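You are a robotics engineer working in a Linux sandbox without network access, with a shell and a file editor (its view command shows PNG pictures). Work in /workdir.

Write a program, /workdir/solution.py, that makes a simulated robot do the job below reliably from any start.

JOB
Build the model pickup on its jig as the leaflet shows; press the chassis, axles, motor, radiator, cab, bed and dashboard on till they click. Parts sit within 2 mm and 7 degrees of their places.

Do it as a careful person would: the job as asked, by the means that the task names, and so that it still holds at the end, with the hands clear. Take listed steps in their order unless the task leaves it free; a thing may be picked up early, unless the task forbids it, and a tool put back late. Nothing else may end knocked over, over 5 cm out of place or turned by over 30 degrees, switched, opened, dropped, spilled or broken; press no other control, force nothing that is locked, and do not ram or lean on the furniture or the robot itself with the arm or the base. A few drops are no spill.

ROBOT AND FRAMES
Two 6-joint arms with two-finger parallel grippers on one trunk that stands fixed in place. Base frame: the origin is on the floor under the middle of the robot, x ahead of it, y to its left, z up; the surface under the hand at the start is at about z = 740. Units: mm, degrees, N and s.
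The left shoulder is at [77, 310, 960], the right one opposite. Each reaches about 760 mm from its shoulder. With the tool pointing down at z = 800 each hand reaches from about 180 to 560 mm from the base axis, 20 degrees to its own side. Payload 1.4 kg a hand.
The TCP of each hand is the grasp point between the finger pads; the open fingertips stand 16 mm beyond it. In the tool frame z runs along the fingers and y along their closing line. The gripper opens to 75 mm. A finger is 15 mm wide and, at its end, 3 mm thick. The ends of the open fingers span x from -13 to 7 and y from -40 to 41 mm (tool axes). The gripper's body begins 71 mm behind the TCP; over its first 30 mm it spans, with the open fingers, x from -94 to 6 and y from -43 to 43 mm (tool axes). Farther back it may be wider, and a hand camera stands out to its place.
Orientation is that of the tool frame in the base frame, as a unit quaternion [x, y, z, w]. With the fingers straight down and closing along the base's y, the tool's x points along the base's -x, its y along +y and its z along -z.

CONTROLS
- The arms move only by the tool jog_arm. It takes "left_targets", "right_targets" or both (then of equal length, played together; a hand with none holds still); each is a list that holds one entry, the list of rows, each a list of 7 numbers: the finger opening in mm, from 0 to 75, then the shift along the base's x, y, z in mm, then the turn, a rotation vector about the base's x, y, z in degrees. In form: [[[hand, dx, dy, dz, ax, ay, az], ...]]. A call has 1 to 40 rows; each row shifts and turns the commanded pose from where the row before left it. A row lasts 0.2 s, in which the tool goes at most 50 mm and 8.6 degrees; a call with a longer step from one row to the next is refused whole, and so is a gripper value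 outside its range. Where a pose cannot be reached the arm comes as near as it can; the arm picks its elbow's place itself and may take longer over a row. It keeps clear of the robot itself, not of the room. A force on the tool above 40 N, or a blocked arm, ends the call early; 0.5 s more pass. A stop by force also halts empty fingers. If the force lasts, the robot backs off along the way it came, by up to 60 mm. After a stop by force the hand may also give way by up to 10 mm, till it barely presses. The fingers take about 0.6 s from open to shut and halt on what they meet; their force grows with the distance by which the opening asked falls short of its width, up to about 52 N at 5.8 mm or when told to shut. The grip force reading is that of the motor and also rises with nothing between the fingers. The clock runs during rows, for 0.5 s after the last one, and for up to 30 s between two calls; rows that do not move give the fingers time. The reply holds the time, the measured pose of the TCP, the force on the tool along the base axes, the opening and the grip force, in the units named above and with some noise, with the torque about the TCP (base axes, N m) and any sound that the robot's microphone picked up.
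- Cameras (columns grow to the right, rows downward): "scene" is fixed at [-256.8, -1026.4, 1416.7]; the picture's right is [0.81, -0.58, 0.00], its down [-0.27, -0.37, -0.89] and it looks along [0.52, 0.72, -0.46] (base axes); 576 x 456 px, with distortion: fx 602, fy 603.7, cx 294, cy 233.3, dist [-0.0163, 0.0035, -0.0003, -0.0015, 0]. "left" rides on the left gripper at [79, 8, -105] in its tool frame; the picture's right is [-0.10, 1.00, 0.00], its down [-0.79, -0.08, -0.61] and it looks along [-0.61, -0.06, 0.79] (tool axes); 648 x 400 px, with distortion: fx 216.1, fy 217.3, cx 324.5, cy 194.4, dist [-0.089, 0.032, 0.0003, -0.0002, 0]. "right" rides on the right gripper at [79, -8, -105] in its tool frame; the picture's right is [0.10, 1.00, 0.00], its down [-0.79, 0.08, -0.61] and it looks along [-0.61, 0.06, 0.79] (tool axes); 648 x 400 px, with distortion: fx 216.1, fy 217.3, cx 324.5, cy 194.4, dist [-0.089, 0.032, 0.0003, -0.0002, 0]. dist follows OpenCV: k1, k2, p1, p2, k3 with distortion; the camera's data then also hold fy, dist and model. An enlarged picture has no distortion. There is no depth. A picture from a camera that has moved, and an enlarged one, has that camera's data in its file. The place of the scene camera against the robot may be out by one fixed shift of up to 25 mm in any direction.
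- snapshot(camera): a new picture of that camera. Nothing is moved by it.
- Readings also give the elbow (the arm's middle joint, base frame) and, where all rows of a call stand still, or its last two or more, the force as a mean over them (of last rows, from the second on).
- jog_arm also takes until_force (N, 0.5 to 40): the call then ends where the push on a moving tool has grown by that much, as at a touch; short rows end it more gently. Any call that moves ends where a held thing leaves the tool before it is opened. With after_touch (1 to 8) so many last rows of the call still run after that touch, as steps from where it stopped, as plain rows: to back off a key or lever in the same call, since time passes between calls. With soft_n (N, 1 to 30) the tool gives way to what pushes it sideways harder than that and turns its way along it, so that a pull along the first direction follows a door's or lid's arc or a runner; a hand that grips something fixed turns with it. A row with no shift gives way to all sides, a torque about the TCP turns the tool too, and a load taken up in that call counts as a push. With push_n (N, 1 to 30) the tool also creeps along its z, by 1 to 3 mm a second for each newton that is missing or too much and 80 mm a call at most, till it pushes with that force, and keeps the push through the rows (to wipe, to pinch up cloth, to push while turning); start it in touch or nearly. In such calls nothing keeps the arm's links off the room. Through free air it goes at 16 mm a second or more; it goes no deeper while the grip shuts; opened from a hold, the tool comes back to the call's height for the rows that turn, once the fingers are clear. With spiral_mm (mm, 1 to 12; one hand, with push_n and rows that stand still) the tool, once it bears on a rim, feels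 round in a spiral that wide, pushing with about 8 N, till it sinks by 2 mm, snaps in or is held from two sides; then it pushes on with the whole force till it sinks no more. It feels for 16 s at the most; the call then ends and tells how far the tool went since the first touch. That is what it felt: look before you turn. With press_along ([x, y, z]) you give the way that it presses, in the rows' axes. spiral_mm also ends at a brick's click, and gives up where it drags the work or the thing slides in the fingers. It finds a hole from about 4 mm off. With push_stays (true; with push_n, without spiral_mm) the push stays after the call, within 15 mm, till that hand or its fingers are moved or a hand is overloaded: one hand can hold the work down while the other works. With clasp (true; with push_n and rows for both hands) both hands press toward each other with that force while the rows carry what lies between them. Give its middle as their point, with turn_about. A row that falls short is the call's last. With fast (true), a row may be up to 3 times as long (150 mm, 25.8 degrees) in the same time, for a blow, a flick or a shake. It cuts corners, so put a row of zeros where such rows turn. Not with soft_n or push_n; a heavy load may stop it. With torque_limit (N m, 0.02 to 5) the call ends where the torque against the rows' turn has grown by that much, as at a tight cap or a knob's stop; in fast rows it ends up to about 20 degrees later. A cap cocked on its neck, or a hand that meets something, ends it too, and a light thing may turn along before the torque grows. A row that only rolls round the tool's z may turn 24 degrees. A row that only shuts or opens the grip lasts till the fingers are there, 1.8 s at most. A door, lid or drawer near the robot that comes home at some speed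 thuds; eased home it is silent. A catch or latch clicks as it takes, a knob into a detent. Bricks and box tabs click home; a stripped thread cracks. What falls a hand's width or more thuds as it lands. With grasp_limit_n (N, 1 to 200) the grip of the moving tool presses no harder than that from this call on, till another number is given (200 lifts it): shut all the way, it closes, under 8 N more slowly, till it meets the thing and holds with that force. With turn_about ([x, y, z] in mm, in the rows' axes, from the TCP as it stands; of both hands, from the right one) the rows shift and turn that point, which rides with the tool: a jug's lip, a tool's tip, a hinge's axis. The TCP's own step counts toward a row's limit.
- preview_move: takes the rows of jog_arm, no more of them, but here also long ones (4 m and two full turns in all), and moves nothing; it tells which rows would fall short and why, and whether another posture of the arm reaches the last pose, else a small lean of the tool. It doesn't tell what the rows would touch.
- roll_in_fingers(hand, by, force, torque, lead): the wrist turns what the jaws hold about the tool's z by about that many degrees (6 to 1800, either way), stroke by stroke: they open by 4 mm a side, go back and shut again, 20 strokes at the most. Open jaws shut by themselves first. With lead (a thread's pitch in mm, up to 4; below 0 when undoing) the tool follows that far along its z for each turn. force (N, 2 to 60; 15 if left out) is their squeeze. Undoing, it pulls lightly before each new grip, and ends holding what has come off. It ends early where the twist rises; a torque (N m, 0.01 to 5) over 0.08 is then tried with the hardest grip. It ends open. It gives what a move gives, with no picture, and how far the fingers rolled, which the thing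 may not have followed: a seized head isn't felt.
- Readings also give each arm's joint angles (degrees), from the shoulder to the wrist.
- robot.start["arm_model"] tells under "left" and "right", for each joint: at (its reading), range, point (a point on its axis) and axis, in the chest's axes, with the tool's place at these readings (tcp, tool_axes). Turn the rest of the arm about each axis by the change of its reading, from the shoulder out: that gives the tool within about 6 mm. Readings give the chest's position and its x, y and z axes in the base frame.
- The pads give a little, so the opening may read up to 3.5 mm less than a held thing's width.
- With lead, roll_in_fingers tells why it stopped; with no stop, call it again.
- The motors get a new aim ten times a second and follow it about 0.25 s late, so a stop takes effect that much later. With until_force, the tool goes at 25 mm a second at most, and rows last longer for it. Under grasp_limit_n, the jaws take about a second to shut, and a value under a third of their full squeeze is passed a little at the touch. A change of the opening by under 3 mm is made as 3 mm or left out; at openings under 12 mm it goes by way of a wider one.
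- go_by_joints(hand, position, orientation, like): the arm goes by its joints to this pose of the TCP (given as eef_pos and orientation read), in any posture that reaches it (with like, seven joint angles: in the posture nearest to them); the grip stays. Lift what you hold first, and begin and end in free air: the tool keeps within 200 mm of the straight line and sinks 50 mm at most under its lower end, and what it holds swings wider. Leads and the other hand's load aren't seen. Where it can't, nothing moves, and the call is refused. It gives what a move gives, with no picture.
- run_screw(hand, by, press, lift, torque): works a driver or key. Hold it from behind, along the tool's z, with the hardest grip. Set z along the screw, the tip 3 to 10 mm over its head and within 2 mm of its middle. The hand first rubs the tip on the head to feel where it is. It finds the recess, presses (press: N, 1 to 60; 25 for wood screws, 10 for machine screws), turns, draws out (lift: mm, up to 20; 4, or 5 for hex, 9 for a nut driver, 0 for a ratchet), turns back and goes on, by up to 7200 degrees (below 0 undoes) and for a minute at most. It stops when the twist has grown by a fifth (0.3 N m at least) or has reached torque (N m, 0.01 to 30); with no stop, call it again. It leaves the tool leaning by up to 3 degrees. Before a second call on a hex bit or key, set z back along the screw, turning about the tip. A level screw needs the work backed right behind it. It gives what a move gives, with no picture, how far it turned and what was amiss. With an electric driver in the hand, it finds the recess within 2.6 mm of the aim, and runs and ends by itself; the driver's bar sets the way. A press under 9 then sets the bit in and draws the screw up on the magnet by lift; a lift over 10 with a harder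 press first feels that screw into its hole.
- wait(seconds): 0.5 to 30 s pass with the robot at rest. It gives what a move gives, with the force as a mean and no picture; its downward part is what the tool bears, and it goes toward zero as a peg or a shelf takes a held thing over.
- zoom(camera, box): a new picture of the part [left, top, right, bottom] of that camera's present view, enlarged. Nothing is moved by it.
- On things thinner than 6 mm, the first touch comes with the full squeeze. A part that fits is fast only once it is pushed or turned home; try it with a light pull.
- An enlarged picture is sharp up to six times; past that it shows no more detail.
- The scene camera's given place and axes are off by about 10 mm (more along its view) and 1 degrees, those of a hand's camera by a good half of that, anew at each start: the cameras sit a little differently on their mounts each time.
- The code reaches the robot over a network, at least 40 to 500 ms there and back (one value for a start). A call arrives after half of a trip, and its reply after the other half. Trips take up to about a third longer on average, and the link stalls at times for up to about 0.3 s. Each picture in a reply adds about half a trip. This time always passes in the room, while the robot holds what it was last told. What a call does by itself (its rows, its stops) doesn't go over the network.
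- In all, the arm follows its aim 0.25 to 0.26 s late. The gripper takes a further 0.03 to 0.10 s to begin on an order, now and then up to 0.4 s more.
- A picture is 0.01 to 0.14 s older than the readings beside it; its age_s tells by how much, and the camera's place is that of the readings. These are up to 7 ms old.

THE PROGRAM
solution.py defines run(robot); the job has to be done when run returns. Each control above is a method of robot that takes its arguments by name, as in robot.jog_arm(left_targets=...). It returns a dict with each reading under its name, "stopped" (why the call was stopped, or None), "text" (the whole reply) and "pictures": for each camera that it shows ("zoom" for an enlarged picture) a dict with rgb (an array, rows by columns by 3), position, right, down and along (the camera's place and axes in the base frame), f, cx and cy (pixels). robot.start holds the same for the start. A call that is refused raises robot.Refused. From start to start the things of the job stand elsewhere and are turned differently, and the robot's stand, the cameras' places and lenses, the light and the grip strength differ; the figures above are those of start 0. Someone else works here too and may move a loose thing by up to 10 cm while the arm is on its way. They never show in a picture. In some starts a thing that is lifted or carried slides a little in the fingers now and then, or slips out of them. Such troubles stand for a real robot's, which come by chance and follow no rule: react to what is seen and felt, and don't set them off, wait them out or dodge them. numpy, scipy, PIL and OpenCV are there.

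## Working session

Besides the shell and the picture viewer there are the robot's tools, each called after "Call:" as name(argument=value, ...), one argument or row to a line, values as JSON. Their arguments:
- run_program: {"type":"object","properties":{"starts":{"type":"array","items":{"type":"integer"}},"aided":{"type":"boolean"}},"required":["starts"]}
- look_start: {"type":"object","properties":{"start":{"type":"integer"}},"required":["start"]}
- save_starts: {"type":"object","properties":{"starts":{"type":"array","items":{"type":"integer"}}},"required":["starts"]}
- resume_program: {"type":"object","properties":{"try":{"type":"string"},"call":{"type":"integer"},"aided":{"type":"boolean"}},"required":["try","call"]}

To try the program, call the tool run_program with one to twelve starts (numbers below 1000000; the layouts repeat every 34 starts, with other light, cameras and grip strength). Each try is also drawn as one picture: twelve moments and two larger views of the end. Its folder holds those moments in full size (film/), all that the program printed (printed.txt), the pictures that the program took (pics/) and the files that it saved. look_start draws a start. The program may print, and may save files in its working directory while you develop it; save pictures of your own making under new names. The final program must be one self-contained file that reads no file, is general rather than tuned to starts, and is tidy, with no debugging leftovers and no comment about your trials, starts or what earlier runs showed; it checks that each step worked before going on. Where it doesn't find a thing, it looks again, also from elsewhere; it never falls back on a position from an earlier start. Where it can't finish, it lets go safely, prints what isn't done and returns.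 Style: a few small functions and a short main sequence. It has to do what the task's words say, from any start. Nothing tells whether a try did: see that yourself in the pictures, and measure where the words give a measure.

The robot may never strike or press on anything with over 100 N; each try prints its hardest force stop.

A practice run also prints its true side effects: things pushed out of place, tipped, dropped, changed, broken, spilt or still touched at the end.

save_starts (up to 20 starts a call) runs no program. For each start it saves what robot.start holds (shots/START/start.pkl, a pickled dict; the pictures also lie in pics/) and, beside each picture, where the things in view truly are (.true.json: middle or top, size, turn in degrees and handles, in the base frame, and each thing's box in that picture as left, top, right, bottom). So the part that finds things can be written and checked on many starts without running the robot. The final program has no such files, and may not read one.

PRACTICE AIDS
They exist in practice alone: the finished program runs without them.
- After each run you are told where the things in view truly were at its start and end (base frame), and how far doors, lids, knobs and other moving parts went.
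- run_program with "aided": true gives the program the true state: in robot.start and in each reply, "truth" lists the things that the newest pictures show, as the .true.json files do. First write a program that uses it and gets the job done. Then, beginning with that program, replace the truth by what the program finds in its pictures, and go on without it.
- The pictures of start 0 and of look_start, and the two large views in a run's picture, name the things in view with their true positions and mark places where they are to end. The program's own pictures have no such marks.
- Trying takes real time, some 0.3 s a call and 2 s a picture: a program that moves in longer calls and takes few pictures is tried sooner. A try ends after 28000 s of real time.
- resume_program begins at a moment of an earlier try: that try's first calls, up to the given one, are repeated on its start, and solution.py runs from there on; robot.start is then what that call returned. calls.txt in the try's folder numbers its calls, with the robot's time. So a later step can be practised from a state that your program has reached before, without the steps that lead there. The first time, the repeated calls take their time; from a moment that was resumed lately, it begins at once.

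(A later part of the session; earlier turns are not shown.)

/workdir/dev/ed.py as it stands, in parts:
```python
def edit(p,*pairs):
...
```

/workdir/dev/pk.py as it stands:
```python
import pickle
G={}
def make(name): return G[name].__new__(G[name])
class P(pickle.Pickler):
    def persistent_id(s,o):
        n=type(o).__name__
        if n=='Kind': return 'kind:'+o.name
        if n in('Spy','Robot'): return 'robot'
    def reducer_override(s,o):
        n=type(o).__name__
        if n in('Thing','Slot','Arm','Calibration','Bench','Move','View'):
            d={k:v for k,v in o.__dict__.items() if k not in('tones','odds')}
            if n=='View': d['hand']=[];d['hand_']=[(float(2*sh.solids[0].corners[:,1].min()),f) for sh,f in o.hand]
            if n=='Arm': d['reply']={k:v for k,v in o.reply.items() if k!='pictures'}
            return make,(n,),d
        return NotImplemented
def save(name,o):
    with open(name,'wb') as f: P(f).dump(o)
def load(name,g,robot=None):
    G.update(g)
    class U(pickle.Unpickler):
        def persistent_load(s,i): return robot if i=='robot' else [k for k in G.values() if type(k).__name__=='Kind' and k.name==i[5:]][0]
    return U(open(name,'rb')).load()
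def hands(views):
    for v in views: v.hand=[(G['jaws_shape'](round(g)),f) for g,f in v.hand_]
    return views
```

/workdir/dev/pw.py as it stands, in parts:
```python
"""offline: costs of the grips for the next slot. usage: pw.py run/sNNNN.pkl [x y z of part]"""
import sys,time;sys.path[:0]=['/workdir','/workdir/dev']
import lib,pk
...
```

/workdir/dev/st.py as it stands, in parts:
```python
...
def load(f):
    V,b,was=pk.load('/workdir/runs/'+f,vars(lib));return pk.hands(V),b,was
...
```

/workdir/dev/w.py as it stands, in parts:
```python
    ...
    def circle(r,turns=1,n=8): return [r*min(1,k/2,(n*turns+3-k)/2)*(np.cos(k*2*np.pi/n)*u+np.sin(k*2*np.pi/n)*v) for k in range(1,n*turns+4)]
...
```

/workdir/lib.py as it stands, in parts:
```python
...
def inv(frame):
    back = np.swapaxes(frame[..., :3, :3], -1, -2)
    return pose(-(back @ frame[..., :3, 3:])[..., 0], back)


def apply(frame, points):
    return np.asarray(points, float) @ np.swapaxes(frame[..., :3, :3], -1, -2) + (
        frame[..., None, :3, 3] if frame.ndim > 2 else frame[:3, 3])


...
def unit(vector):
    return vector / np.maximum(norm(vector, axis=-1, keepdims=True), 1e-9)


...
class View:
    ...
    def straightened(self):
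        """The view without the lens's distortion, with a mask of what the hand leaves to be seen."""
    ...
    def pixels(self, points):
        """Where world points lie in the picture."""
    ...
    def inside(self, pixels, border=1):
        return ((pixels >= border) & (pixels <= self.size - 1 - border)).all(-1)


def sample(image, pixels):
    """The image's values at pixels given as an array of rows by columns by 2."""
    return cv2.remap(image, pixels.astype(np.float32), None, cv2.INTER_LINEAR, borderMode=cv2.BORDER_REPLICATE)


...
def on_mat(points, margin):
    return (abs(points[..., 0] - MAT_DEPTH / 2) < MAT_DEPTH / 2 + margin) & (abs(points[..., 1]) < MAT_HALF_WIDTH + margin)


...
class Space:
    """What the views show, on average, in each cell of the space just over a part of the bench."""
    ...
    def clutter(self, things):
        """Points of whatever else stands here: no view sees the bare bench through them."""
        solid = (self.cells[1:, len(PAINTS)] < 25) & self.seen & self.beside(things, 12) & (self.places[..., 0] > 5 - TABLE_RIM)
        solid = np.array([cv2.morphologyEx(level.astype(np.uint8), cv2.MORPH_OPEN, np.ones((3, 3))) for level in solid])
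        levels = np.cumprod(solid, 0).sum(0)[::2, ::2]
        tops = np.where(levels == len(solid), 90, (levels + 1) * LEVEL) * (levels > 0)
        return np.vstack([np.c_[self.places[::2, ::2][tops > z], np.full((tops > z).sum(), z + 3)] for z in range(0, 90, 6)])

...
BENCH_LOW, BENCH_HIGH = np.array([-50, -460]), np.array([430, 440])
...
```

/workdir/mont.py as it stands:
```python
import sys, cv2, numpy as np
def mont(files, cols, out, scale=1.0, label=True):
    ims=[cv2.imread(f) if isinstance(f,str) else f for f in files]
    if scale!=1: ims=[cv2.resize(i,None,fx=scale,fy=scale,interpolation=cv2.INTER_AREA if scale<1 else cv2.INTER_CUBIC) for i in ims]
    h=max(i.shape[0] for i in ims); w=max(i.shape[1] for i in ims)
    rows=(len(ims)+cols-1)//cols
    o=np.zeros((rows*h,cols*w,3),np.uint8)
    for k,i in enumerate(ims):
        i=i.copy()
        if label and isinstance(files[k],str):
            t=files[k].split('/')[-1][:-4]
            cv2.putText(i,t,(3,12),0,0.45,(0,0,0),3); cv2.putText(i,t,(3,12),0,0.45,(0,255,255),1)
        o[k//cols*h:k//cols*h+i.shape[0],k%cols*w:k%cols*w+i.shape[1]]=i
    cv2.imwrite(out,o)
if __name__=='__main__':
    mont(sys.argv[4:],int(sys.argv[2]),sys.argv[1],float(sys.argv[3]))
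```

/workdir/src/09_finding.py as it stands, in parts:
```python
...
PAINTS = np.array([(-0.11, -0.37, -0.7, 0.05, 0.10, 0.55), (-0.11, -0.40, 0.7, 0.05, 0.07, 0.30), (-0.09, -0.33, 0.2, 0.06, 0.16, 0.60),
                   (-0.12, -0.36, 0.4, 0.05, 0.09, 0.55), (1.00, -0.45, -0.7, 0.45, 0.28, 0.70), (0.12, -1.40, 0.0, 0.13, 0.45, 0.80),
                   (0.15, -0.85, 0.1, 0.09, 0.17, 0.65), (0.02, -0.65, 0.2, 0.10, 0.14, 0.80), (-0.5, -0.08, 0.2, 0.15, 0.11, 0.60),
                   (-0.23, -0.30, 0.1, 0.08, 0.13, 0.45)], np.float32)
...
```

```bash
cd /workdir && ls shots/ | tr '\n' ' '; ls shots/9/pics shots/15/pics; cat src/10_survey.py
```

```text
0 1 10 11 12 13 14 15 16 17 18 19 2 3 4 5 6 7 8 9 shots/15/pics:
000_left.json
000_left.png
000_left.true.json
000_right.json
000_right.png
000_right.true.json
000_scene.json
000_scene.png
000_scene.true.json

shots/9/pics:
000_left.json
000_left.png
000_left.true.json
000_right.json
000_right.png
000_right.true.json
000_scene.json
000_scene.png
000_scene.true.json


# ---------------------------------------------------------------- taking stock

FIRST_LOOKS = [((310, 200, 970), 0, -5, 0), ((330, 330, 940), 50, -5, 0), ((300, 120, 930), -50, -5, 15),
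               ((380, 200, 920), 0, 15, -20), ((350, 80, 900), 100, 0, 0)]
BENCH_LOW, BENCH_HIGH = np.array([-50, -460]), np.array([430, 440])


def find_leaflet(views):
    """The leaflet, which faces the robot, or None. Its foot tells little of how far to the side it stands."""
    space = Space(views, (100, -350), (500, 350))
    guesses = [guess for _, guess in space.guesses(LEAFLET, np.ones_like(space.seen), 30) if guess[0, 0] > 0.7][:2]
    found = [examine(LEAFLET, guess @ pose(shift * Y), views, ()) for guess in guesses for shift in range(-60, 61, 20)]
    return max((thing for thing in found if thing.quality > FAIR), key=lambda thing: thing.quality, default=None)


def get_bearings(bench):
    """From high up, lets each arm learn from the mat's grid where it is, and finds the leaflet, which stands
    in the arms' way. Gives the pictures."""
    for arm in bench.arms:
        arm.through([joints_for(arm.side, parked(arm))])
        arm.anchor()
    for shift in ((0, 0, 0), (40, 30, 10), (-30, -40, 30), (-30, 60, 20)):
        views = []
        for arm in bench.arms:
            arm.forget()
            for place, yaw, lean, sideways in FIRST_LOOKS:
                tool = tool_down(np.add(place, shift) * (1, -arm.side, 1), yaw * arm.side, lean, sideways * arm.side)
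                arm.through([joints_for(arm.side, tool)])
                views += [view for view in [arm.look()] if view.sure]
            arm.through([joints_for(arm.side, parked(arm))])
        right, left = (apply(arm.calibration.base, shoulder(arm.side)) - shoulder(arm.side) for arm in bench.arms)
        leaflet = all(len(arm.calibration.sights) > 2 for arm in bench.arms) and norm(right - left) < 15 and find_leaflet(views)
        if leaflet:
            bench.things.append(leaflet)
            return views
    raise Mishap("the mat and the leaflet are not to be seen")


def look_over(bench, low, high, looks, views):
    """Adds so many pictures of a part of the bench with each arm that it concerns, each with two enlargements."""
    spots = np.array([(x, y, 10.0) for x in np.linspace(low[0] + 50, high[0] - 50, 5) for y in np.linspace(low[1] + 60, high[1] - 60, 9)])
    spots, views = spots[room_from(bench.all_of(LEAFLET), spots) > 0], list(views)
    for arm in bench.arms:
        own = spots[spots[:, 1] * arm.side < 50]
        tools = bench.vantages(arm, own[::len(own) // 12 + 1], 270) if len(own) else ()
        for _ in range(looks if len(tools) else 0):
            view = bench.go_and_look(arm, tools[room_below(hand_shape(OPEN).outline, tools) > 90], own, views)
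            if view and view.sure:
                views += [view, *(arm.enlarge(view, view.size * [(left, 0), (left + 0.5, 0.5)]) for left in (0, 0.5))]
    return views


def take_stock(bench, views=()):
    """Looks over the whole bench and finds anew all things that are not yet built in."""
    views = look_over(bench, BENCH_LOW, BENCH_HIGH, 7, views)
    space = Space(views, BENCH_LOW, BENCH_HIGH)
    bench.things = [thing for thing in bench.things if not thing.loose]
    for kinds in ([JIG, RACK], PARTS):
        found, bench.suspects = find_things(space, views, bench.missing(kinds), bench.things)
        bench.things += found
    bench.clutter = space.clutter(bench.things)


def look_around(bench, place):
    """Looks for missing parts about the place where one of them was last."""
    low, high = np.maximum(place[:2] - 180, BENCH_LOW).round(), np.minimum(place[:2] + 180, BENCH_HIGH).round()
    views = look_over(bench, low, high, 4, ())
    space = Space(views, low, high)
    found, suspects = find_things(space, views, bench.missing(PARTS), bench.things)
    bench.add(found)
    bench.suspects[:0] = suspects
```

```bash
cd /workdir && python mont.py /tmp/m.png 3 1.0 shots/9/pics/000_scene.png shots/15/pics/000_scene.png shots/3/pics/000_scene.png shots/9/pics/000_right.png shots/15/pics/000_right.png shots/3/pics/000_right.png
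```

```text
(no output)
```

View /tmp/m.png

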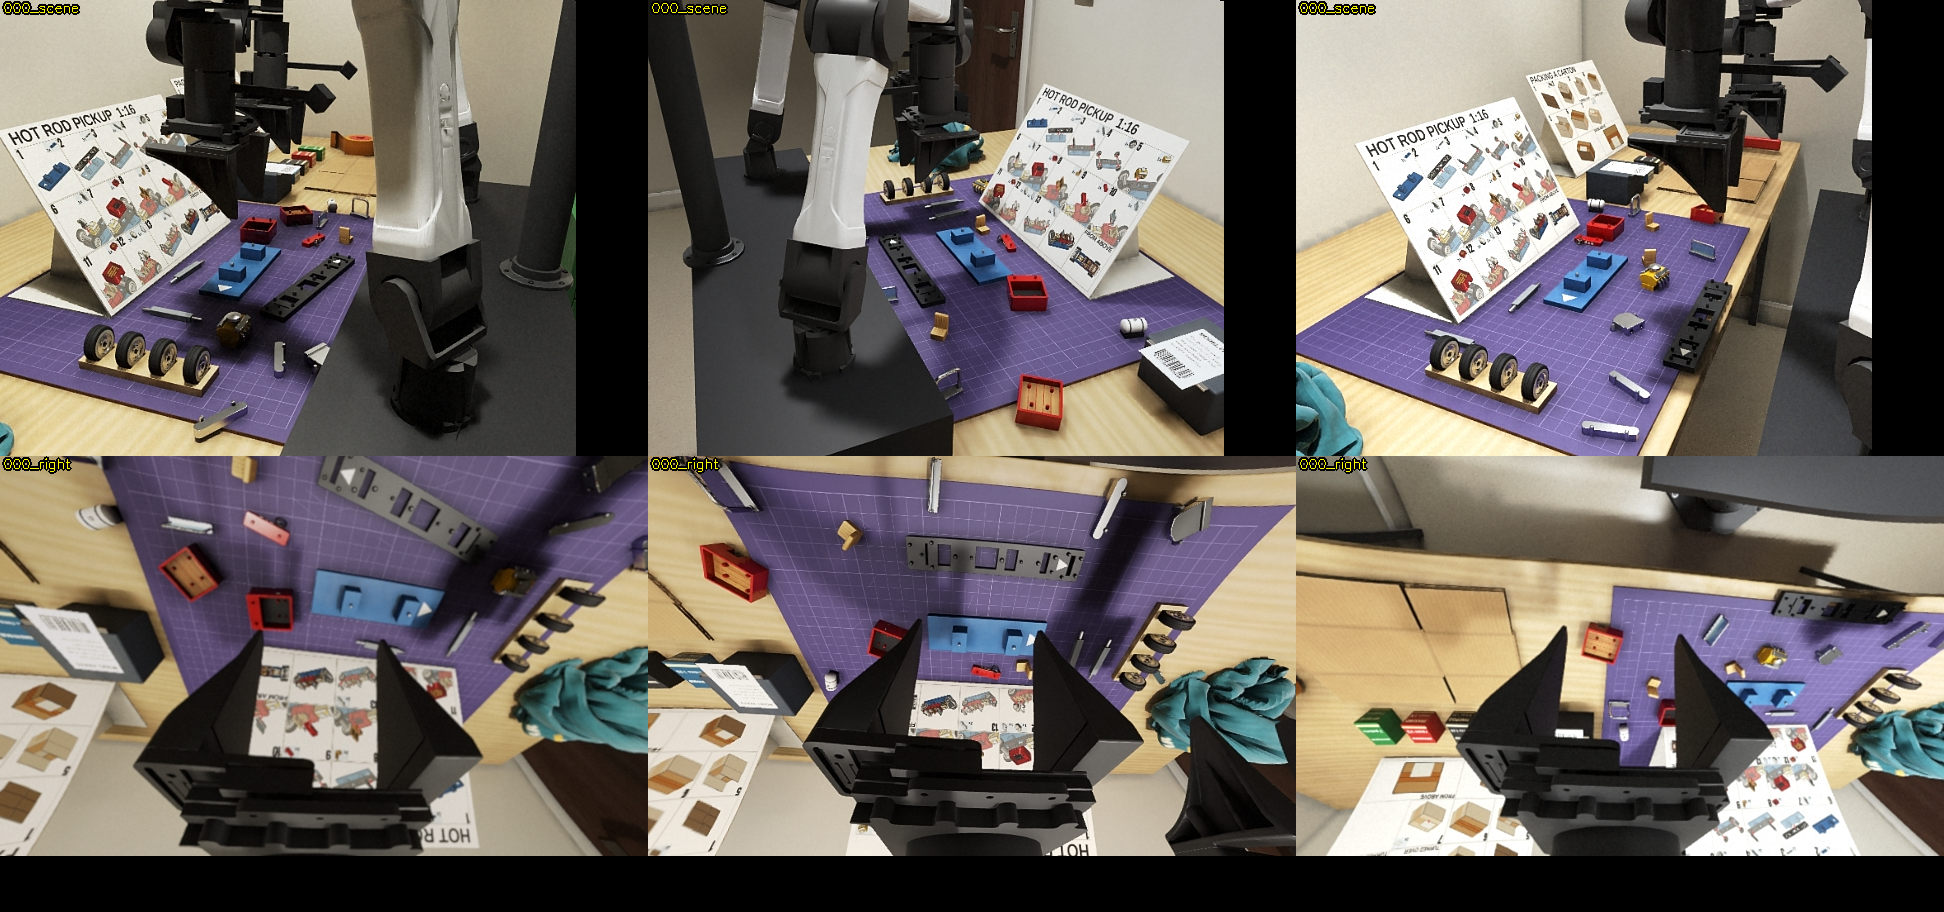

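```bash
cd /workdir && sed -n 1,150p src/09_finding.py
```

```text
# ---------------------------------------------------------------- finding things

# Mean and spread of log(red / green), log(blue / green) and log(green), each against the mat's.
PAINTS = np.array([(-0.11, -0.37, -0.7, 0.05, 0.10, 0.55), (-0.11, -0.40, 0.7, 0.05, 0.07, 0.30), (-0.09, -0.33, 0.2, 0.06, 0.16, 0.60),
                   (-0.12, -0.36, 0.4, 0.05, 0.09, 0.55), (1.00, -0.45, -0.7, 0.45, 0.28, 0.70), (0.12, -1.40, 0.0, 0.13, 0.45, 0.80),
                   (0.15, -0.85, 0.1, 0.09, 0.17, 0.65), (0.02, -0.65, 0.2, 0.10, 0.14, 0.80), (-0.5, -0.08, 0.2, 0.15, 0.11, 0.60),
                   (-0.23, -0.30, 0.1, 0.08, 0.13, 0.45)], np.float32)
BACKGROUNDS = np.array([(0, 0, 0, 0.035, 0.07, 0.25), (0.02, 0.06, -0.5, 0.04, 0.08, 0.3), (-0.02, -0.62, 0.6, 0.05, 0.09, 0.3)], np.float32)
EDGE_WAYS = np.r_[spin(2, np.arange(8) * 22.5)[:, :3, 0], [Z]]
CELL, LEVEL = 2, 3
RIMS = (-X, 0, 0), (Y, MAT_HALF_WIDTH, 0), (-Y, MAT_HALF_WIDTH, 0), (-X, TABLE_RIM, -MAT_THICKNESS)


def paint_odds(view, ways, pixels=...):
    """For pixels that look along these ways, and each paint: how much more they look like that paint than like
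    the bare bench (0 to 255); last, how much they look like the bare bench."""
    behind = view.camera[:3, 3] - ways * (view.camera[2, 3] / np.minimum(ways[..., 2:], -1e-3))
    red, green, blue = np.moveaxis(np.log(cv2.GaussianBlur(view.rgb, (0, 0), 0.7)[pixels].astype(np.float32) + 4) - view.mat, -1, 0)
    hues = red - green, blue - green, green
    *paints, lit, shaded, wood = (np.exp(-0.5 * sum(((hue - mean) / spread) ** 2 for hue, mean, spread in zip(hues, row, row[3:])))
                                  for row in np.r_[PAINTS, BACKGROUNDS])
    bare = 3 * (lit + shaded + wood * ~on_mat(behind, -4))
    return 255 * np.stack([paint / (paint + bare * (k != WOOD) + 0.05) for k, paint in enumerate(paints)] + [bare / (bare + 0.1)], -1)


def edges_in(view):
    """For each pixel of a straightened view: its ray, how clear an edge it lies on (0 to 1), and the direction across that."""
    rows, columns = np.indices(view.size[::-1], np.float32)
    rays = unit(np.dstack([(np.dstack([columns, rows]) - view.centre) / view.focal, 1 + 0 * rows])).astype(np.float32)
    dx, dy = (cv2.Sobel(tones(view), -1, *order, scale=1 / 8) for order in ((1, 0), (0, 1)))
    xx, yy, xy = ((a * b).sum(2) for a, b in ((dx, dx), (dy, dy), (dx, dy)))
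    strength = np.sqrt(xx + yy)
    strength = np.maximum(strength - 0.6 * cv2.blur(strength, (9, 9)) - 0.015, 0)
    return rays, strength / (strength + 0.04), np.arctan2(2 * xy, xx - yy) / 2


def clues(view):
    """The paints' odds and the strength of edges along each of the edge ways, as planes of a picture, all
    weighed by how well the pixels see the bench; last, that weight."""
    rays, strength, angle = edges_in(view)
    down = -rays @ view.camera[2, :3].astype(np.float32)
    weight = np.clip((down - 0.4) / 0.35, 0, 1) * down * np.float32(view.focal[0] / view.camera[2, 3])
    weight *= cv2.erode(view.shown, np.ones((7, 7)))
    across = unit(np.cross(rays, np.dstack([-np.sin(angle), np.cos(angle), 0 * angle])))
    ways = (EDGE_WAYS @ view.camera[:3, :3]).T.astype(np.float32)
    match = np.maximum(1 - (across @ ways) ** 2 / (0.16 * (1.02 - (rays @ ways) ** 2)), 0)
    width = 2 * round(1.2 * view.focal[0] / view.camera[2, 3]) + 1
    edges = cv2.dilate(match * 255 * strength[..., None], cv2.getStructuringElement(cv2.MORPH_ELLIPSE, (width, width)))
    return np.dstack([paint_odds(view, rays @ view.camera[:3, :3].T), edges, 1 + 0 * down]) * weight[..., None]


class Space:
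    """What the views show, on average, in each cell of the space just over a part of the bench."""

    def __init__(self, views, low, high):
        self.low, size = np.array(low, float), tuple(np.subtract(high, low).astype(int) // CELL)
        self.places = np.dstack(np.meshgrid(*(start + CELL * np.arange(count) for start, count in zip(low, size))))
        heights = np.arange(-MAT_THICKNESS, 49, LEVEL)
        sums = np.zeros((len(heights), size[1], size[0], len(PAINTS) + len(EDGE_WAYS) + 2), np.float32)
        for view in map(View.straightened, views):
            planes, lens = clues(view), view.lens @ inv(view.camera)[:3]
            for total, z in zip(sums, heights):
                warp = lens @ np.array([[CELL, 0, low[0]], [0, CELL, low[1]], [0, 0, z], [0, 0, 1]])
                total += cv2.warpPerspective(planes, warp, size, flags=cv2.INTER_LINEAR | cv2.WARP_INVERSE_MAP)
        means = np.moveaxis(np.array([(total[..., :-1] / (total[..., -1:] + 0.1)).astype(np.uint8) for total in sums]), -1, 1)
        self.ground, steps = ground(self.places), MAT_THICKNESS // LEVEL
        self.cells = np.ascontiguousarray(np.where(self.ground == 0, means[steps:], means[:-steps]))
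        self.seen = (sums[steps, ..., -1] > 0.3) & (self.places[..., 0] > -TABLE_RIM - 12)

    def beside(self, things, margin):
        """The cells that lie by a margin outside of the things' footprints."""
        covered = np.zeros(self.seen.shape, np.uint8)
        for thing in things:
            cv2.fillConvexPoly(covered, np.rint((thing.footprint - self.low) / CELL).astype(np.int32), 1)
        return cv2.distanceTransform(1 - covered, cv2.DIST_L2, 3) > margin / CELL

    def unexplained(self, things):
        """The cells in or near which there is something other than the things."""
        bare = cv2.erode(self.cells[1:5, len(PAINTS)].min(0), np.ones((3, 3))) > 150
        return self.seen & ~bare & self.beside(things, 4)

    def clutter(self, things):
        """Points of whatever else stands here: no view sees the bare bench through them."""
        solid = (self.cells[1:, len(PAINTS)] < 25) & self.seen & self.beside(things, 12) & (self.places[..., 0] > 5 - TABLE_RIM)
        solid = np.array([cv2.morphologyEx(level.astype(np.uint8), cv2.MORPH_OPEN, np.ones((3, 3))) for level in solid])
        levels = np.cumprod(solid, 0).sum(0)[::2, ::2]
        tops = np.where(levels == len(solid), 90, (levels + 1) * LEVEL) * (levels > 0)
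        return np.vstack([np.c_[self.places[::2, ::2][tops > z], np.full((tops > z).sum(), z + 3)] for z in range(0, 90, 6)])

    def match(self, marks, yaws, cells):
        """The mean of the planes at the marks (x, y, z, plane), turned by the yaws and set at the cells."""
        turns, which = np.unique(yaws, return_inverse=True)
        dx, dy, level = np.moveaxis(np.rint(apply(spin(2, turns), marks[:, :3]) / (CELL, CELL, LEVEL)), -1, 0)
        first = len(PAINTS) + 1
        planes = np.where((marks[:, 3] >= first) & (marks[:, 3] < first + 8),
                          first + np.rint(marks[:, 3] - first + turns[:, None] / 22.5) % 8, marks[:, 3])
        offsets = (np.stack([level, planes, dy, dx], -1) @ self.cells.strides).astype(np.int32)
        total = np.zeros(np.broadcast_shapes(which.shape, cells.shape), np.int16)
        for offset in offsets.T:
            total += self.cells.take(offset[which] + cells, mode="clip")
        return total / np.float32(255 * len(marks))

    def scores(self, kind, rest, wanted):
        """For the wanted cells, how well a kind of thing in one of its rests fits there, and at which yaw."""
        frame, marks = kind.rests[rest][0], pattern(kind, rest)
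        alike = np.sum((frame @ kind.turns)[:, 2, :3] @ frame[2, :3] > 0.99)
        yaws = np.linspace(0, 360 / alike, int(np.clip(1.6 * kind.shape.radius, 36, 120) / alike) + 2)[:-1, None]
        cells = np.flatnonzero(wanted).astype(np.int32)[None]
        for every, keep in ((12, 40000), (4, 6000), (1, 6000)):
            on_edges, on_skin, beside = (self.match(some[every // 2::every], yaws, cells) for some in marks)
            score = (on_edges + 0.5 * (on_skin - beside)).ravel()
            best = np.argpartition(-score, min(keep, len(score) - 1))[:keep]
            yaws, cells = (np.broadcast_to(values, on_edges.shape).ravel()[best] for values in (yaws, cells))
        order = np.argsort(score[best])
        found = np.zeros((2, wanted.size))
        found[:, cells[order]] = score[best][order], yaws[order]
        return found.reshape(2, *wanted.shape)

    def guesses(self, kind, wanted, count):
        """The most likely poses of a kind of thing with its middle over the wanted cells."""
        width = 2 * int(kind.shape.radius / CELL / 2) + 1
        wanted = wanted & (cv2.dilate(self.cells[1:8, main_paint(kind)].max(0), np.ones((width, width))) > 60)
        found = []
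        for rest, (frame, _) in enumerate(kind.rests if wanted.any() else ()):
            score, yaw = self.scores(kind, rest, wanted)
            found += [(score[at] + 0.03 * (rest == 0), spin(2, yaw[at], (*self.places[at], self.ground[at])) @ frame)
                      for at in map(tuple, np.argwhere((score > 0.25) & (score >= cv2.dilate(score, np.ones((9, 9))))))]
        return sorted(found, key=lambda guess: -guess[0])[:count]


def spread_out(rows, weights, count):
    """So many of the rows, drawn evenly by their weights."""
    sums = np.cumsum(weights, dtype=float)
    return rows[np.searchsorted(sums, (np.arange(count) + 0.5) / count * sums[-1])]


@lru_cache(None)
def pattern(kind, rest):
    """Marks (x, y, z, plane) for a thing at rest as seen from above: on its edges, on its skin, and beside it."""
    shape, frame = kind.shape, kind.rests[rest][0]
    ways = np.r_[[Z], (spin(2, np.arange(15, 360, 60)) @ spin(1, 30))[:, :3, 2]]
    eyes = apply(inv(frame), 1000 * ways)
    edges = np.vstack([shape.seen_edges(eye) for eye in eyes])
    along, places = edges[:, 4:7] @ frame[:3, :3].T, apply(frame, edges[:, :3])
    upright = abs(along[:, 2]) > 0.85
    way = np.where(upright, 8, np.degrees(np.arctan2(along[:, 1], along[:, 0])) / 22.5 % 8 * 0.999)
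    weights = edges[:, 3] * np.where(upright, 0.5, abs(along[:, 2]) < 0.45) * (places[:, 2] < 48)
    on_edges = spread_out(np.c_[places, len(PAINTS) + 1 + way], weights, 80)
```

```bash
cd /workdir && cat src/02_views.py | sed -n 1,80p; python - <<'E'
import json
for s in (9,15,3,0):
    for c in ('scene','right'):
        t=json.load(open(f'/workdir/shots/{s}/pics/000_{c}.true.json'))
        t=t if isinstance(t,list) else t.get('things',t)
        print(s,c,[x.get('name') for x in t])
E
```

```text
# ---------------------------------------------------------------- pictures and the mat's grid

MAT_DEPTH, MAT_HALF_WIDTH, MAT_THICKNESS, MAT_HEIGHT, GRID, TABLE_RIM = 540, 360, 6, 746, 20, 28


class View:
    """A picture with its lens and the camera's pose in the world."""

    def __init__(self, picture, camera):
        self.rgb, self.camera = picture["rgb"], camera
        self.focal = np.array([picture["f"], picture.get("fy", picture["f"])])
        self.centre = np.array([picture["cx"], picture["cy"]])
        self.dist = np.array(picture.get("dist", np.zeros(5)), float)
        self.size = np.array(self.rgb.shape[1::-1])
        self.sure, self.hand, self.mat = False, [], None

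    @property
    def lens(self):
        return np.array([[self.focal[0], 0, self.centre[0]], [0, self.focal[1], self.centre[1]], [0, 0, 1]])

    def straightened(self):
        """The view without the lens's distortion, with a mask of what the hand leaves to be seen."""
        view = View({"rgb": cv2.undistort(self.rgb, self.lens, self.dist), "f": self.focal[0], "fy": self.focal[1],
                     "cx": self.centre[0], "cy": self.centre[1]}, self.camera)
        view.mat, view.shown = self.mat, np.ones(self.rgb.shape[:2], np.uint8)
        for shape, frame in self.hand:
            for solid in shape.solids:
                corners = apply(frame, solid.corners)
                if (apply(inv(self.camera), corners)[:, 2] > 5).all():
                    cv2.fillConvexPoly(view.shown, cv2.convexHull(view.pixels(corners).astype(np.int32)), 0)
        return view

    def pixels(self, points):
        """Where world points lie in the picture."""
        local = (points - self.camera[:3, 3]) @ self.camera[:3, :3]
        flat = local[..., :2] / np.maximum(local[..., 2:], 1e-3)
        if self.dist.any():
            k1, k2, p1, p2, k3 = self.dist
            x, y = flat[..., 0], flat[..., 1]
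            r = np.minimum(x * x + y * y, 6)
            flat = flat * (1 + r * (k1 + r * (k2 + r * k3)))[..., None] + np.stack(
                [2 * p1 * x * y + p2 * (r + 2 * x * x), p1 * (r + 2 * y * y) + 2 * p2 * x * y], -1)
        return flat * self.focal + self.centre

    def rays(self, pixels):
        """Directions of pixels in the camera's axes."""
        flat = cv2.undistortPointsIter(np.array(pixels, float).reshape(-1, 1, 2), self.lens, self.dist, None, None,
                                       (cv2.TERM_CRITERIA_COUNT, 12, 0))[:, 0]
        return np.c_[flat, np.ones(len(flat))]

    def inside(self, pixels, border=1):
        return ((pixels >= border) & (pixels <= self.size - 1 - border)).all(-1)


def sample(image, pixels):
    """The image's values at pixels given as an array of rows by columns by 2."""
    return cv2.remap(image, pixels.astype(np.float32), None, cv2.INTER_LINEAR, borderMode=cv2.BORDER_REPLICATE)


def is_purple(rgb):
    red, green, blue = np.moveaxis(cv2.GaussianBlur(rgb.astype(np.float32), (0, 0), 1.0) + 4, -1, 0)
    return (blue > 1.2 * green) & (red > 0.93 * green) & (blue > 1.03 * red)


def mat_colour(rgb, otherwise):
    """The logarithm of the mat's colour in a picture, if enough of it shows."""
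    purple = rgb[is_purple(rgb)]
    return np.median(np.log(purple.astype(np.float32) + 4), 0) if len(purple) > 5000 else otherwise


def grid_points(rgb):
    """Points on the thin bright lines of the mat, strongest first, and the lines' directions."""
    grey = np.log(cv2.GaussianBlur(rgb.astype(np.float32) @ np.float32([0.35, 0.5, 0.15]), (0, 0), 1.1) + 10)
    gx, gy = cv2.Sobel(grey, -1, 1, 0, ksize=1) / 2, cv2.Sobel(grey, -1, 0, 1, ksize=1) / 2
    xx, yy = cv2.Sobel(grey, -1, 2, 0, ksize=1), cv2.Sobel(grey, -1, 0, 2, ksize=1)
    xy = cv2.Sobel(gx, -1, 0, 1, ksize=1) / 2
    ridge = np.maximum(np.hypot((xx - yy) / 2, xy) - (xx + yy) / 2, 0)
    on_mat = cv2.erode(is_purple(rgb).astype(np.uint8), np.ones((5, 5), np.uint8)) > 0
9 scene ['chrome truck bumper', 'whitewall wheel', 'whitewall wheel', 'chrome truck bumper', 'whitewall wheel', 'whitewall wheel', 'tan bucket seat', 'tan bucket seat', 'chrome windshield', 'chrome roll bar', 'white fuel tank', 'black chassis', 'gray axle', 'gray axle', 'yellow truck motor', 'chrome radiator shell']
9 right ['chrome truck bumper', 'whitewall wheel', 'whitewall wheel', 'chrome truck bumper', 'whitewall wheel', 'whitewall wheel', 'tan bucket seat', 'tan bucket seat', 'chrome windshield', 'chrome roll bar', 'white fuel tank', 'black chassis', 'gray axle', 'gray axle', 'yellow truck motor', 'chrome radiator shell']
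15 scene ['chrome truck bumper', 'whitewall wheel', 'whitewall wheel', 'chrome truck bumper', 'whitewall wheel', 'whitewall wheel', 'tan bucket seat', 'tan bucket seat', 'chrome windshield', 'chrome roll bar', 'white fuel tank', 'black chassis', 'gray axle', 'gray axle', 'yellow truck motor', 'chrome radiator shell']
15 right ['chrome truck bumper', 'whitewall wheel', 'whitewall wheel', 'chrome truck bumper', 'whitewall wheel', 'whitewall wheel', 'tan bucket seat', 'tan bucket seat', 'chrome windshield', 'chrome roll bar', 'white fuel tank', 'black chassis', 'gray axle', 'gray axle', 'yellow truck motor', 'chrome radiator shell']
3 scene ['chrome truck bumper', 'whitewall wheel', 'whitewall wheel', 'chrome truck bumper', 'whitewall wheel', 'whitewall wheel', 'tan bucket seat', 'tan bucket seat', 'chrome windshield', 'chrome roll bar', 'white fuel tank', 'black chassis', 'gray axle', 'gray axle', 'yellow truck motor', 'chrome radiator shell']
3 right ['chrome truck bumper', 'whitewall wheel', 'whitewall wheel', 'chrome truck bumper', 'whitewall wheel', 'whitewall wheel', 'tan bucket seat', 'tan bucket seat', 'chrome windshield', 'chrome roll bar', 'white fuel tank', 'black chassis', 'gray axle', 'gray axle', 'yellow truck motor', 'chrome radiator shell']
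0 scene ['chrome truck bumper', 'whitewall wheel', 'whitewall wheel', 'chrome truck bumper', 'whitewall wheel', 'whitewall wheel', 'tan bucket seat', 'tan bucket seat', 'chrome windshield', 'chrome roll bar', 'white fuel tank', 'black chassis', 'gray axle', 'gray axle', 'yellow truck motor', 'chrome radiator shell']
0 right ['chrome truck bumper', 'whitewall wheel', 'whitewall wheel', 'chrome truck bumper', 'whitewall wheel', 'whitewall wheel', 'tan bucket seat', 'tan bucket seat', 'chrome windshield', 'chrome roll bar', 'white fuel tank', 'black chassis', 'gray axle', 'gray axle', 'yellow truck motor', 'chrome radiator shell']
```

```bash
cd /workdir && export OMP_NUM_THREADS=1 OPENBLAS_NUM_THREADS=1; cat > dev/clut.py <<'E'
"""top-down picture of a survey with its clutter. usage: clut.py out.png RUN..."""
import sys;sys.path.insert(0,'/workdir/dev')
from pw import *
def ortho(views,z,low,high,s=1.5):
    P=np.dstack(np.meshgrid(np.arange(low[0],high[0],s),np.arange(low[1],high[1],s)));P=np.dstack([P,np.full(P.shape[:2],z)]);best=np.zeros(P.shape[:2]);im=np.zeros(P.shape,np.uint8)
    for v in views:
        if v.focal[0]>300: continue
        v=v.straightened();px=v.pixels(P);w=unit(v.camera[:3,3]-P)[...,2]*(sample(v.shown,px)>0)*v.inside(px)*(apply(inv(v.camera),P)[...,2]>10)
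        im[w>best]=sample(v.rgb,px)[w>best];best=np.maximum(best,w)
    return im
out=[];low,high=np.array([-60,-620]),np.array([560,620])
for r in sys.argv[2:]:
    views,b,_=pk.load('/workdir/runs/%s/stock001.pkl'%r,vars(lib));im=np.ascontiguousarray(ortho(views,-6,low,high)[...,::-1])
    t=time.time();C=Space(views,BENCH_LOW,BENCH_HIGH).clutter(b.things);print(r,len(b.clutter),len(C),'%.0fs'%(time.time()-t))
    for p in C[np.argsort(C[:,2])]:
        if (p[0]//4+p[1]//4)%2==0: cv2.circle(im,tuple(((p[:2]-low)/1.5).astype(int).tolist()),1,(0,int(255-p[2]*2.8),255),-1)
    for y in range(-600,601,100): cv2.putText(im,str(y),(0,int((y-low[1])/1.5)),0,.4,(0,255,0))
    for x in range(0,501,100): cv2.putText(im,str(x),(int((x-low[0])/1.5),10),0,.4,(0,255,0))
    out.append(im)
cv2.imwrite(sys.argv[1],np.hstack(out))
E
python dev/clut.py /tmp/m.png 049_start49 049_start77 049_start47 046_start41
```

```text
049_start49 2539 2584 9s
049_start77 1213 1255 9s
049_start47 2374 2722 10s
046_start41 4655 5010 10s
```

View /tmp/m.png

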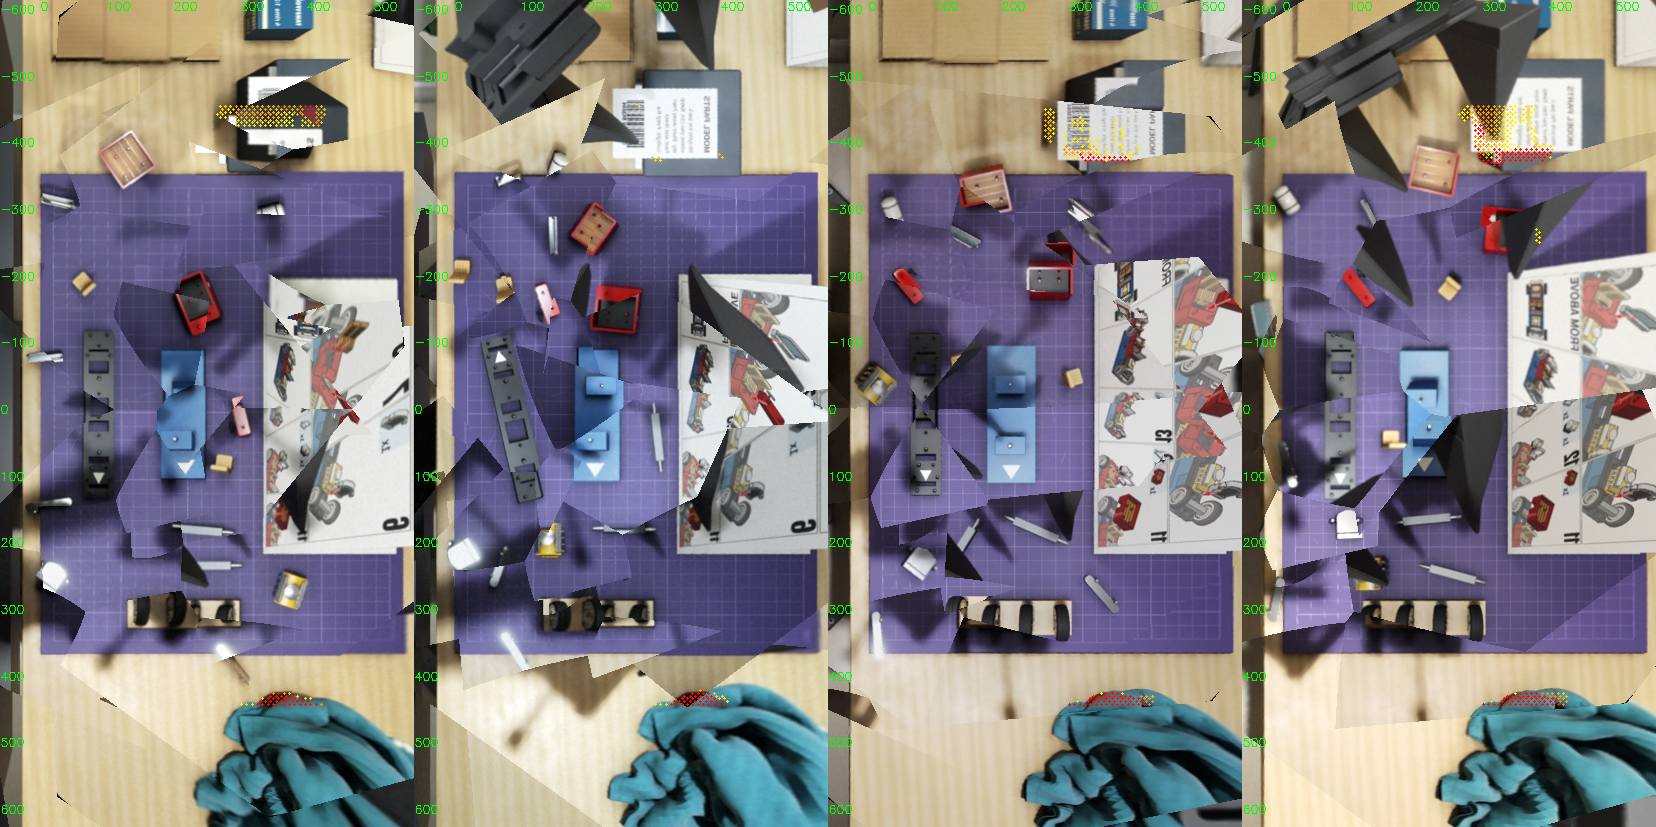

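```bash
cd /workdir && export OMP_NUM_THREADS=1 OPENBLAS_NUM_THREADS=1; cat dev/ed.py; cat build.py; python - <<'E'
import sys;sys.path.insert(0,'dev')
from ed import edit
edit('src/09_finding.py',("    bare = 3 * (lit + shaded + wood * ~on_mat(behind, -4))\n","    bare = 3 * ((lit + shaded) * on_mat(behind, 4) + wood * ~on_mat(behind, -4))\n"))
E
python build.py dev/h.py; cat > /tmp/b.py <<'E'
import sys;sys.path.insert(0,'/workdir/dev')
from pw import *
out=[];low,high=np.array([-50,-560]),np.array([490,560])
for r in sys.argv[1:]:
    views,b,_=pk.load('/workdir/runs/%s/stock001.pkl'%r,vars(lib));S=Space(views,low,high)
    for lv in (1,12):
        im=cv2.applyColorMap(S.cells[lv,len(PAINTS)],cv2.COLORMAP_JET);im[~S.seen]=0;out.append(im)
cv2.imwrite('/tmp/m.png',np.vstack([np.hstack(out[::2]),np.hstack(out[1::2])]))
E
python /tmp/b.py 049_start49 049_start77 049_start47 046_start41 049_start50 049_start85 044_start36
```

```text
def edit(p,*pairs):
    p='/workdir/'+p;s=open(p).read()
    for a,b in pairs:
        if isinstance(a,tuple):
            i=s.index(a[0]);j=s.index(a[1],i) if a[1] else len(s);s=s[:i]+b+s[j:]
        else:
            assert s.count(a)==1,(p,a,s.count(a));s=s.replace(a,b)
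    open(p,'w').write(s)
import glob,sys
src=''.join(open(f).read() for f in sorted(glob.glob('/workdir/src/*.py')))
extra=''.join('\n\n'+open(f).read() for f in sys.argv[1:])
open('/workdir/solution.py','w').write(src+extra)
open('/workdir/lib.py','w').write(src)
```

View /tmp/m.png

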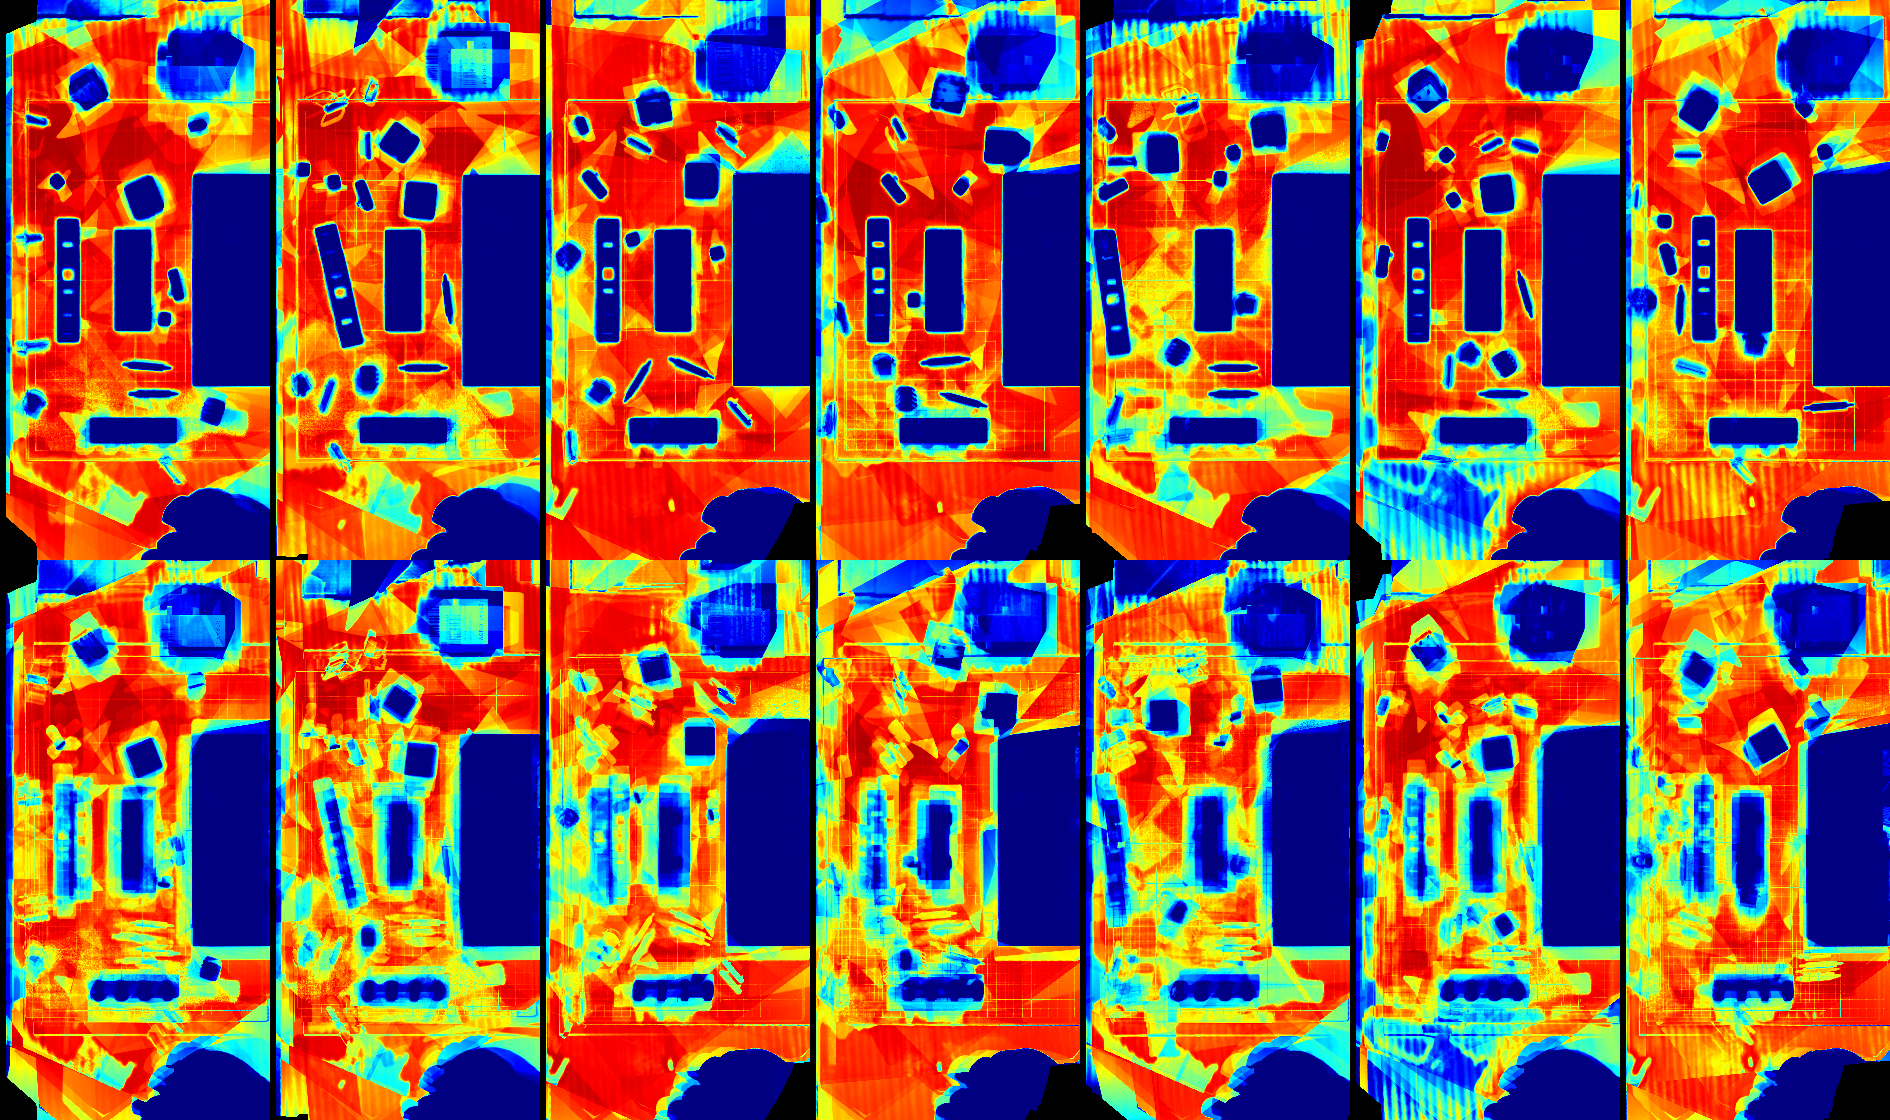

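```bash
cd /workdir && export OMP_NUM_THREADS=1 OPENBLAS_NUM_THREADS=1; ls -d runs/04[4-9]*/stock001.pkl | wc -l; cat > /tmp/c.py <<'E'
import sys,glob;sys.path.insert(0,'/workdir/dev')
from pw import *
import matplotlib;matplotlib.use('Agg');import matplotlib.pyplot as plt
def grid(x,y,z): return np.array([(a,b,z) for a in np.linspace(*x,12) for b in np.linspace(*y,12)])
R=dict(wood=np.r_[grid((20,170),(-490,-430),-6),grid((20,170),(420,520),-6)],label=grid((295,345),(-460,-410),52))
runs=sys.argv[1:];fig,ax=plt.subplots(2,len(runs),figsize=(2.4*len(runs),6),sharex=True,sharey='row')
for k,r in enumerate(runs):
    views,b,_=pk.load('/workdir/runs/%s/stock001.pkl'%r,vars(lib))
    for v in views:
        v=v.straightened();L=np.log(cv2.GaussianBlur(v.rgb,(0,0),.7).astype(np.float32)+4)-v.mat
        for (n,P),c in zip(R.items(),'gr'):
            px=v.pixels(P);ok=v.inside(px)&(apply(inv(v.camera),P)[:,2]>10)&(unit(v.camera[:3,3]-P)[:,2]>.55);px=px[ok].astype(int);px=px[v.shown[px[:,1],px[:,0]]>0]
            h=L[px[:,1],px[:,0]];ax[0,k].plot(h[:,2]-h[:,1],h[:,0]-h[:,1],c+',');ax[1,k].plot(h[:,2]-h[:,1],h[:,1],c+',')
    ax[0,k].set_title(r);ax[0,k].set_xlim(-1.1,-.1);ax[0,k].set_ylim(-.3,.3);ax[1,k].set_ylim(-1,1.5);ax[0,k].grid();ax[1,k].grid()
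plt.tight_layout();plt.savefig('/tmp/m.png',dpi=90)
E
python /tmp/c.py 049_start49 049_start77 049_start47 046_start41 049_start50 049_start85 044_start36 044_start39
```

```text
24Traceback (most recent call last):
  File "/tmp/c.py", line 3, in <module>
    import matplotlib;matplotlib.use('Agg');import matplotlib.pyplot as plt
    ^^^^^^^^^^^^^^^^^
ModuleNotFoundError: No module named 'matplotlib'
```

```bash
cd /workdir && export OMP_NUM_THREADS=1 OPENBLAS_NUM_THREADS=1; cat > /tmp/c.py <<'E'
import sys,glob;sys.path.insert(0,'/workdir/dev')
from pw import *
def grid(x,y,z): return np.array([(a,b,z) for a in np.linspace(*x,14) for b in np.linspace(*y,14)])
R=dict(wood=np.r_[grid((20,170),(-490,-430),-6),grid((20,170),(420,520),-6)],label=grid((295,345),(-460,-410),52))
out=[]
for k,r in enumerate(sys.argv[1:]):
    views,b,_=pk.load('/workdir/runs/%s/stock001.pkl'%r,vars(lib));im=np.full((600,220,3),255,np.uint8)
    def at(b,v,row): return (np.c_[(b+1.1)*220,300-(v+.3)*500] if row==0 else np.c_[(b+1.1)*220,600-(v+1)*120]).astype(int)
    for g in np.arange(-1,0,.2): im[:,int((g+1.1)*220)]=200
    for g in (-.2,-.1,0,.1,.2): im[int(300-(g+.3)*500)]=200 if g else 100
    for g in (-.5,0,.5,1): im[int(600-(g+1)*120)]=200 if g else 100
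    for v in views:
        v=v.straightened();L=np.log(cv2.GaussianBlur(v.rgb,(0,0),.7).astype(np.float32)+4)-v.mat
        for (n,P),c in zip(R.items(),((0,150,0),(0,0,255))):
            px=v.pixels(P);ok=v.inside(px)&(apply(inv(v.camera),P)[:,2]>10)&(unit(v.camera[:3,3]-P)[:,2]>.55);px=px[ok].astype(int);px=px[v.shown[px[:,1],px[:,0]]>0]
            h=L[px[:,1],px[:,0]]
            for row,val in enumerate((h[:,0]-h[:,1],h[:,1])):
                p=at(h[:,2]-h[:,1],val,row);p=p[(p[:,0]>=0)&(p[:,0]<220)&(p[:,1]>=300*row)&(p[:,1]<300*row+300)];im[p[:,1],p[:,0]]=c
    cv2.putText(im,r,(5,15),0,.5,0);im[:,0]=0;out.append(im)
cv2.imwrite('/tmp/m.png',np.hstack(out))
E
python /tmp/c.py 049_start49 049_start77 049_start47 046_start41 049_start50 049_start85 044_start36 044_start39
```

```text
(no output)
```

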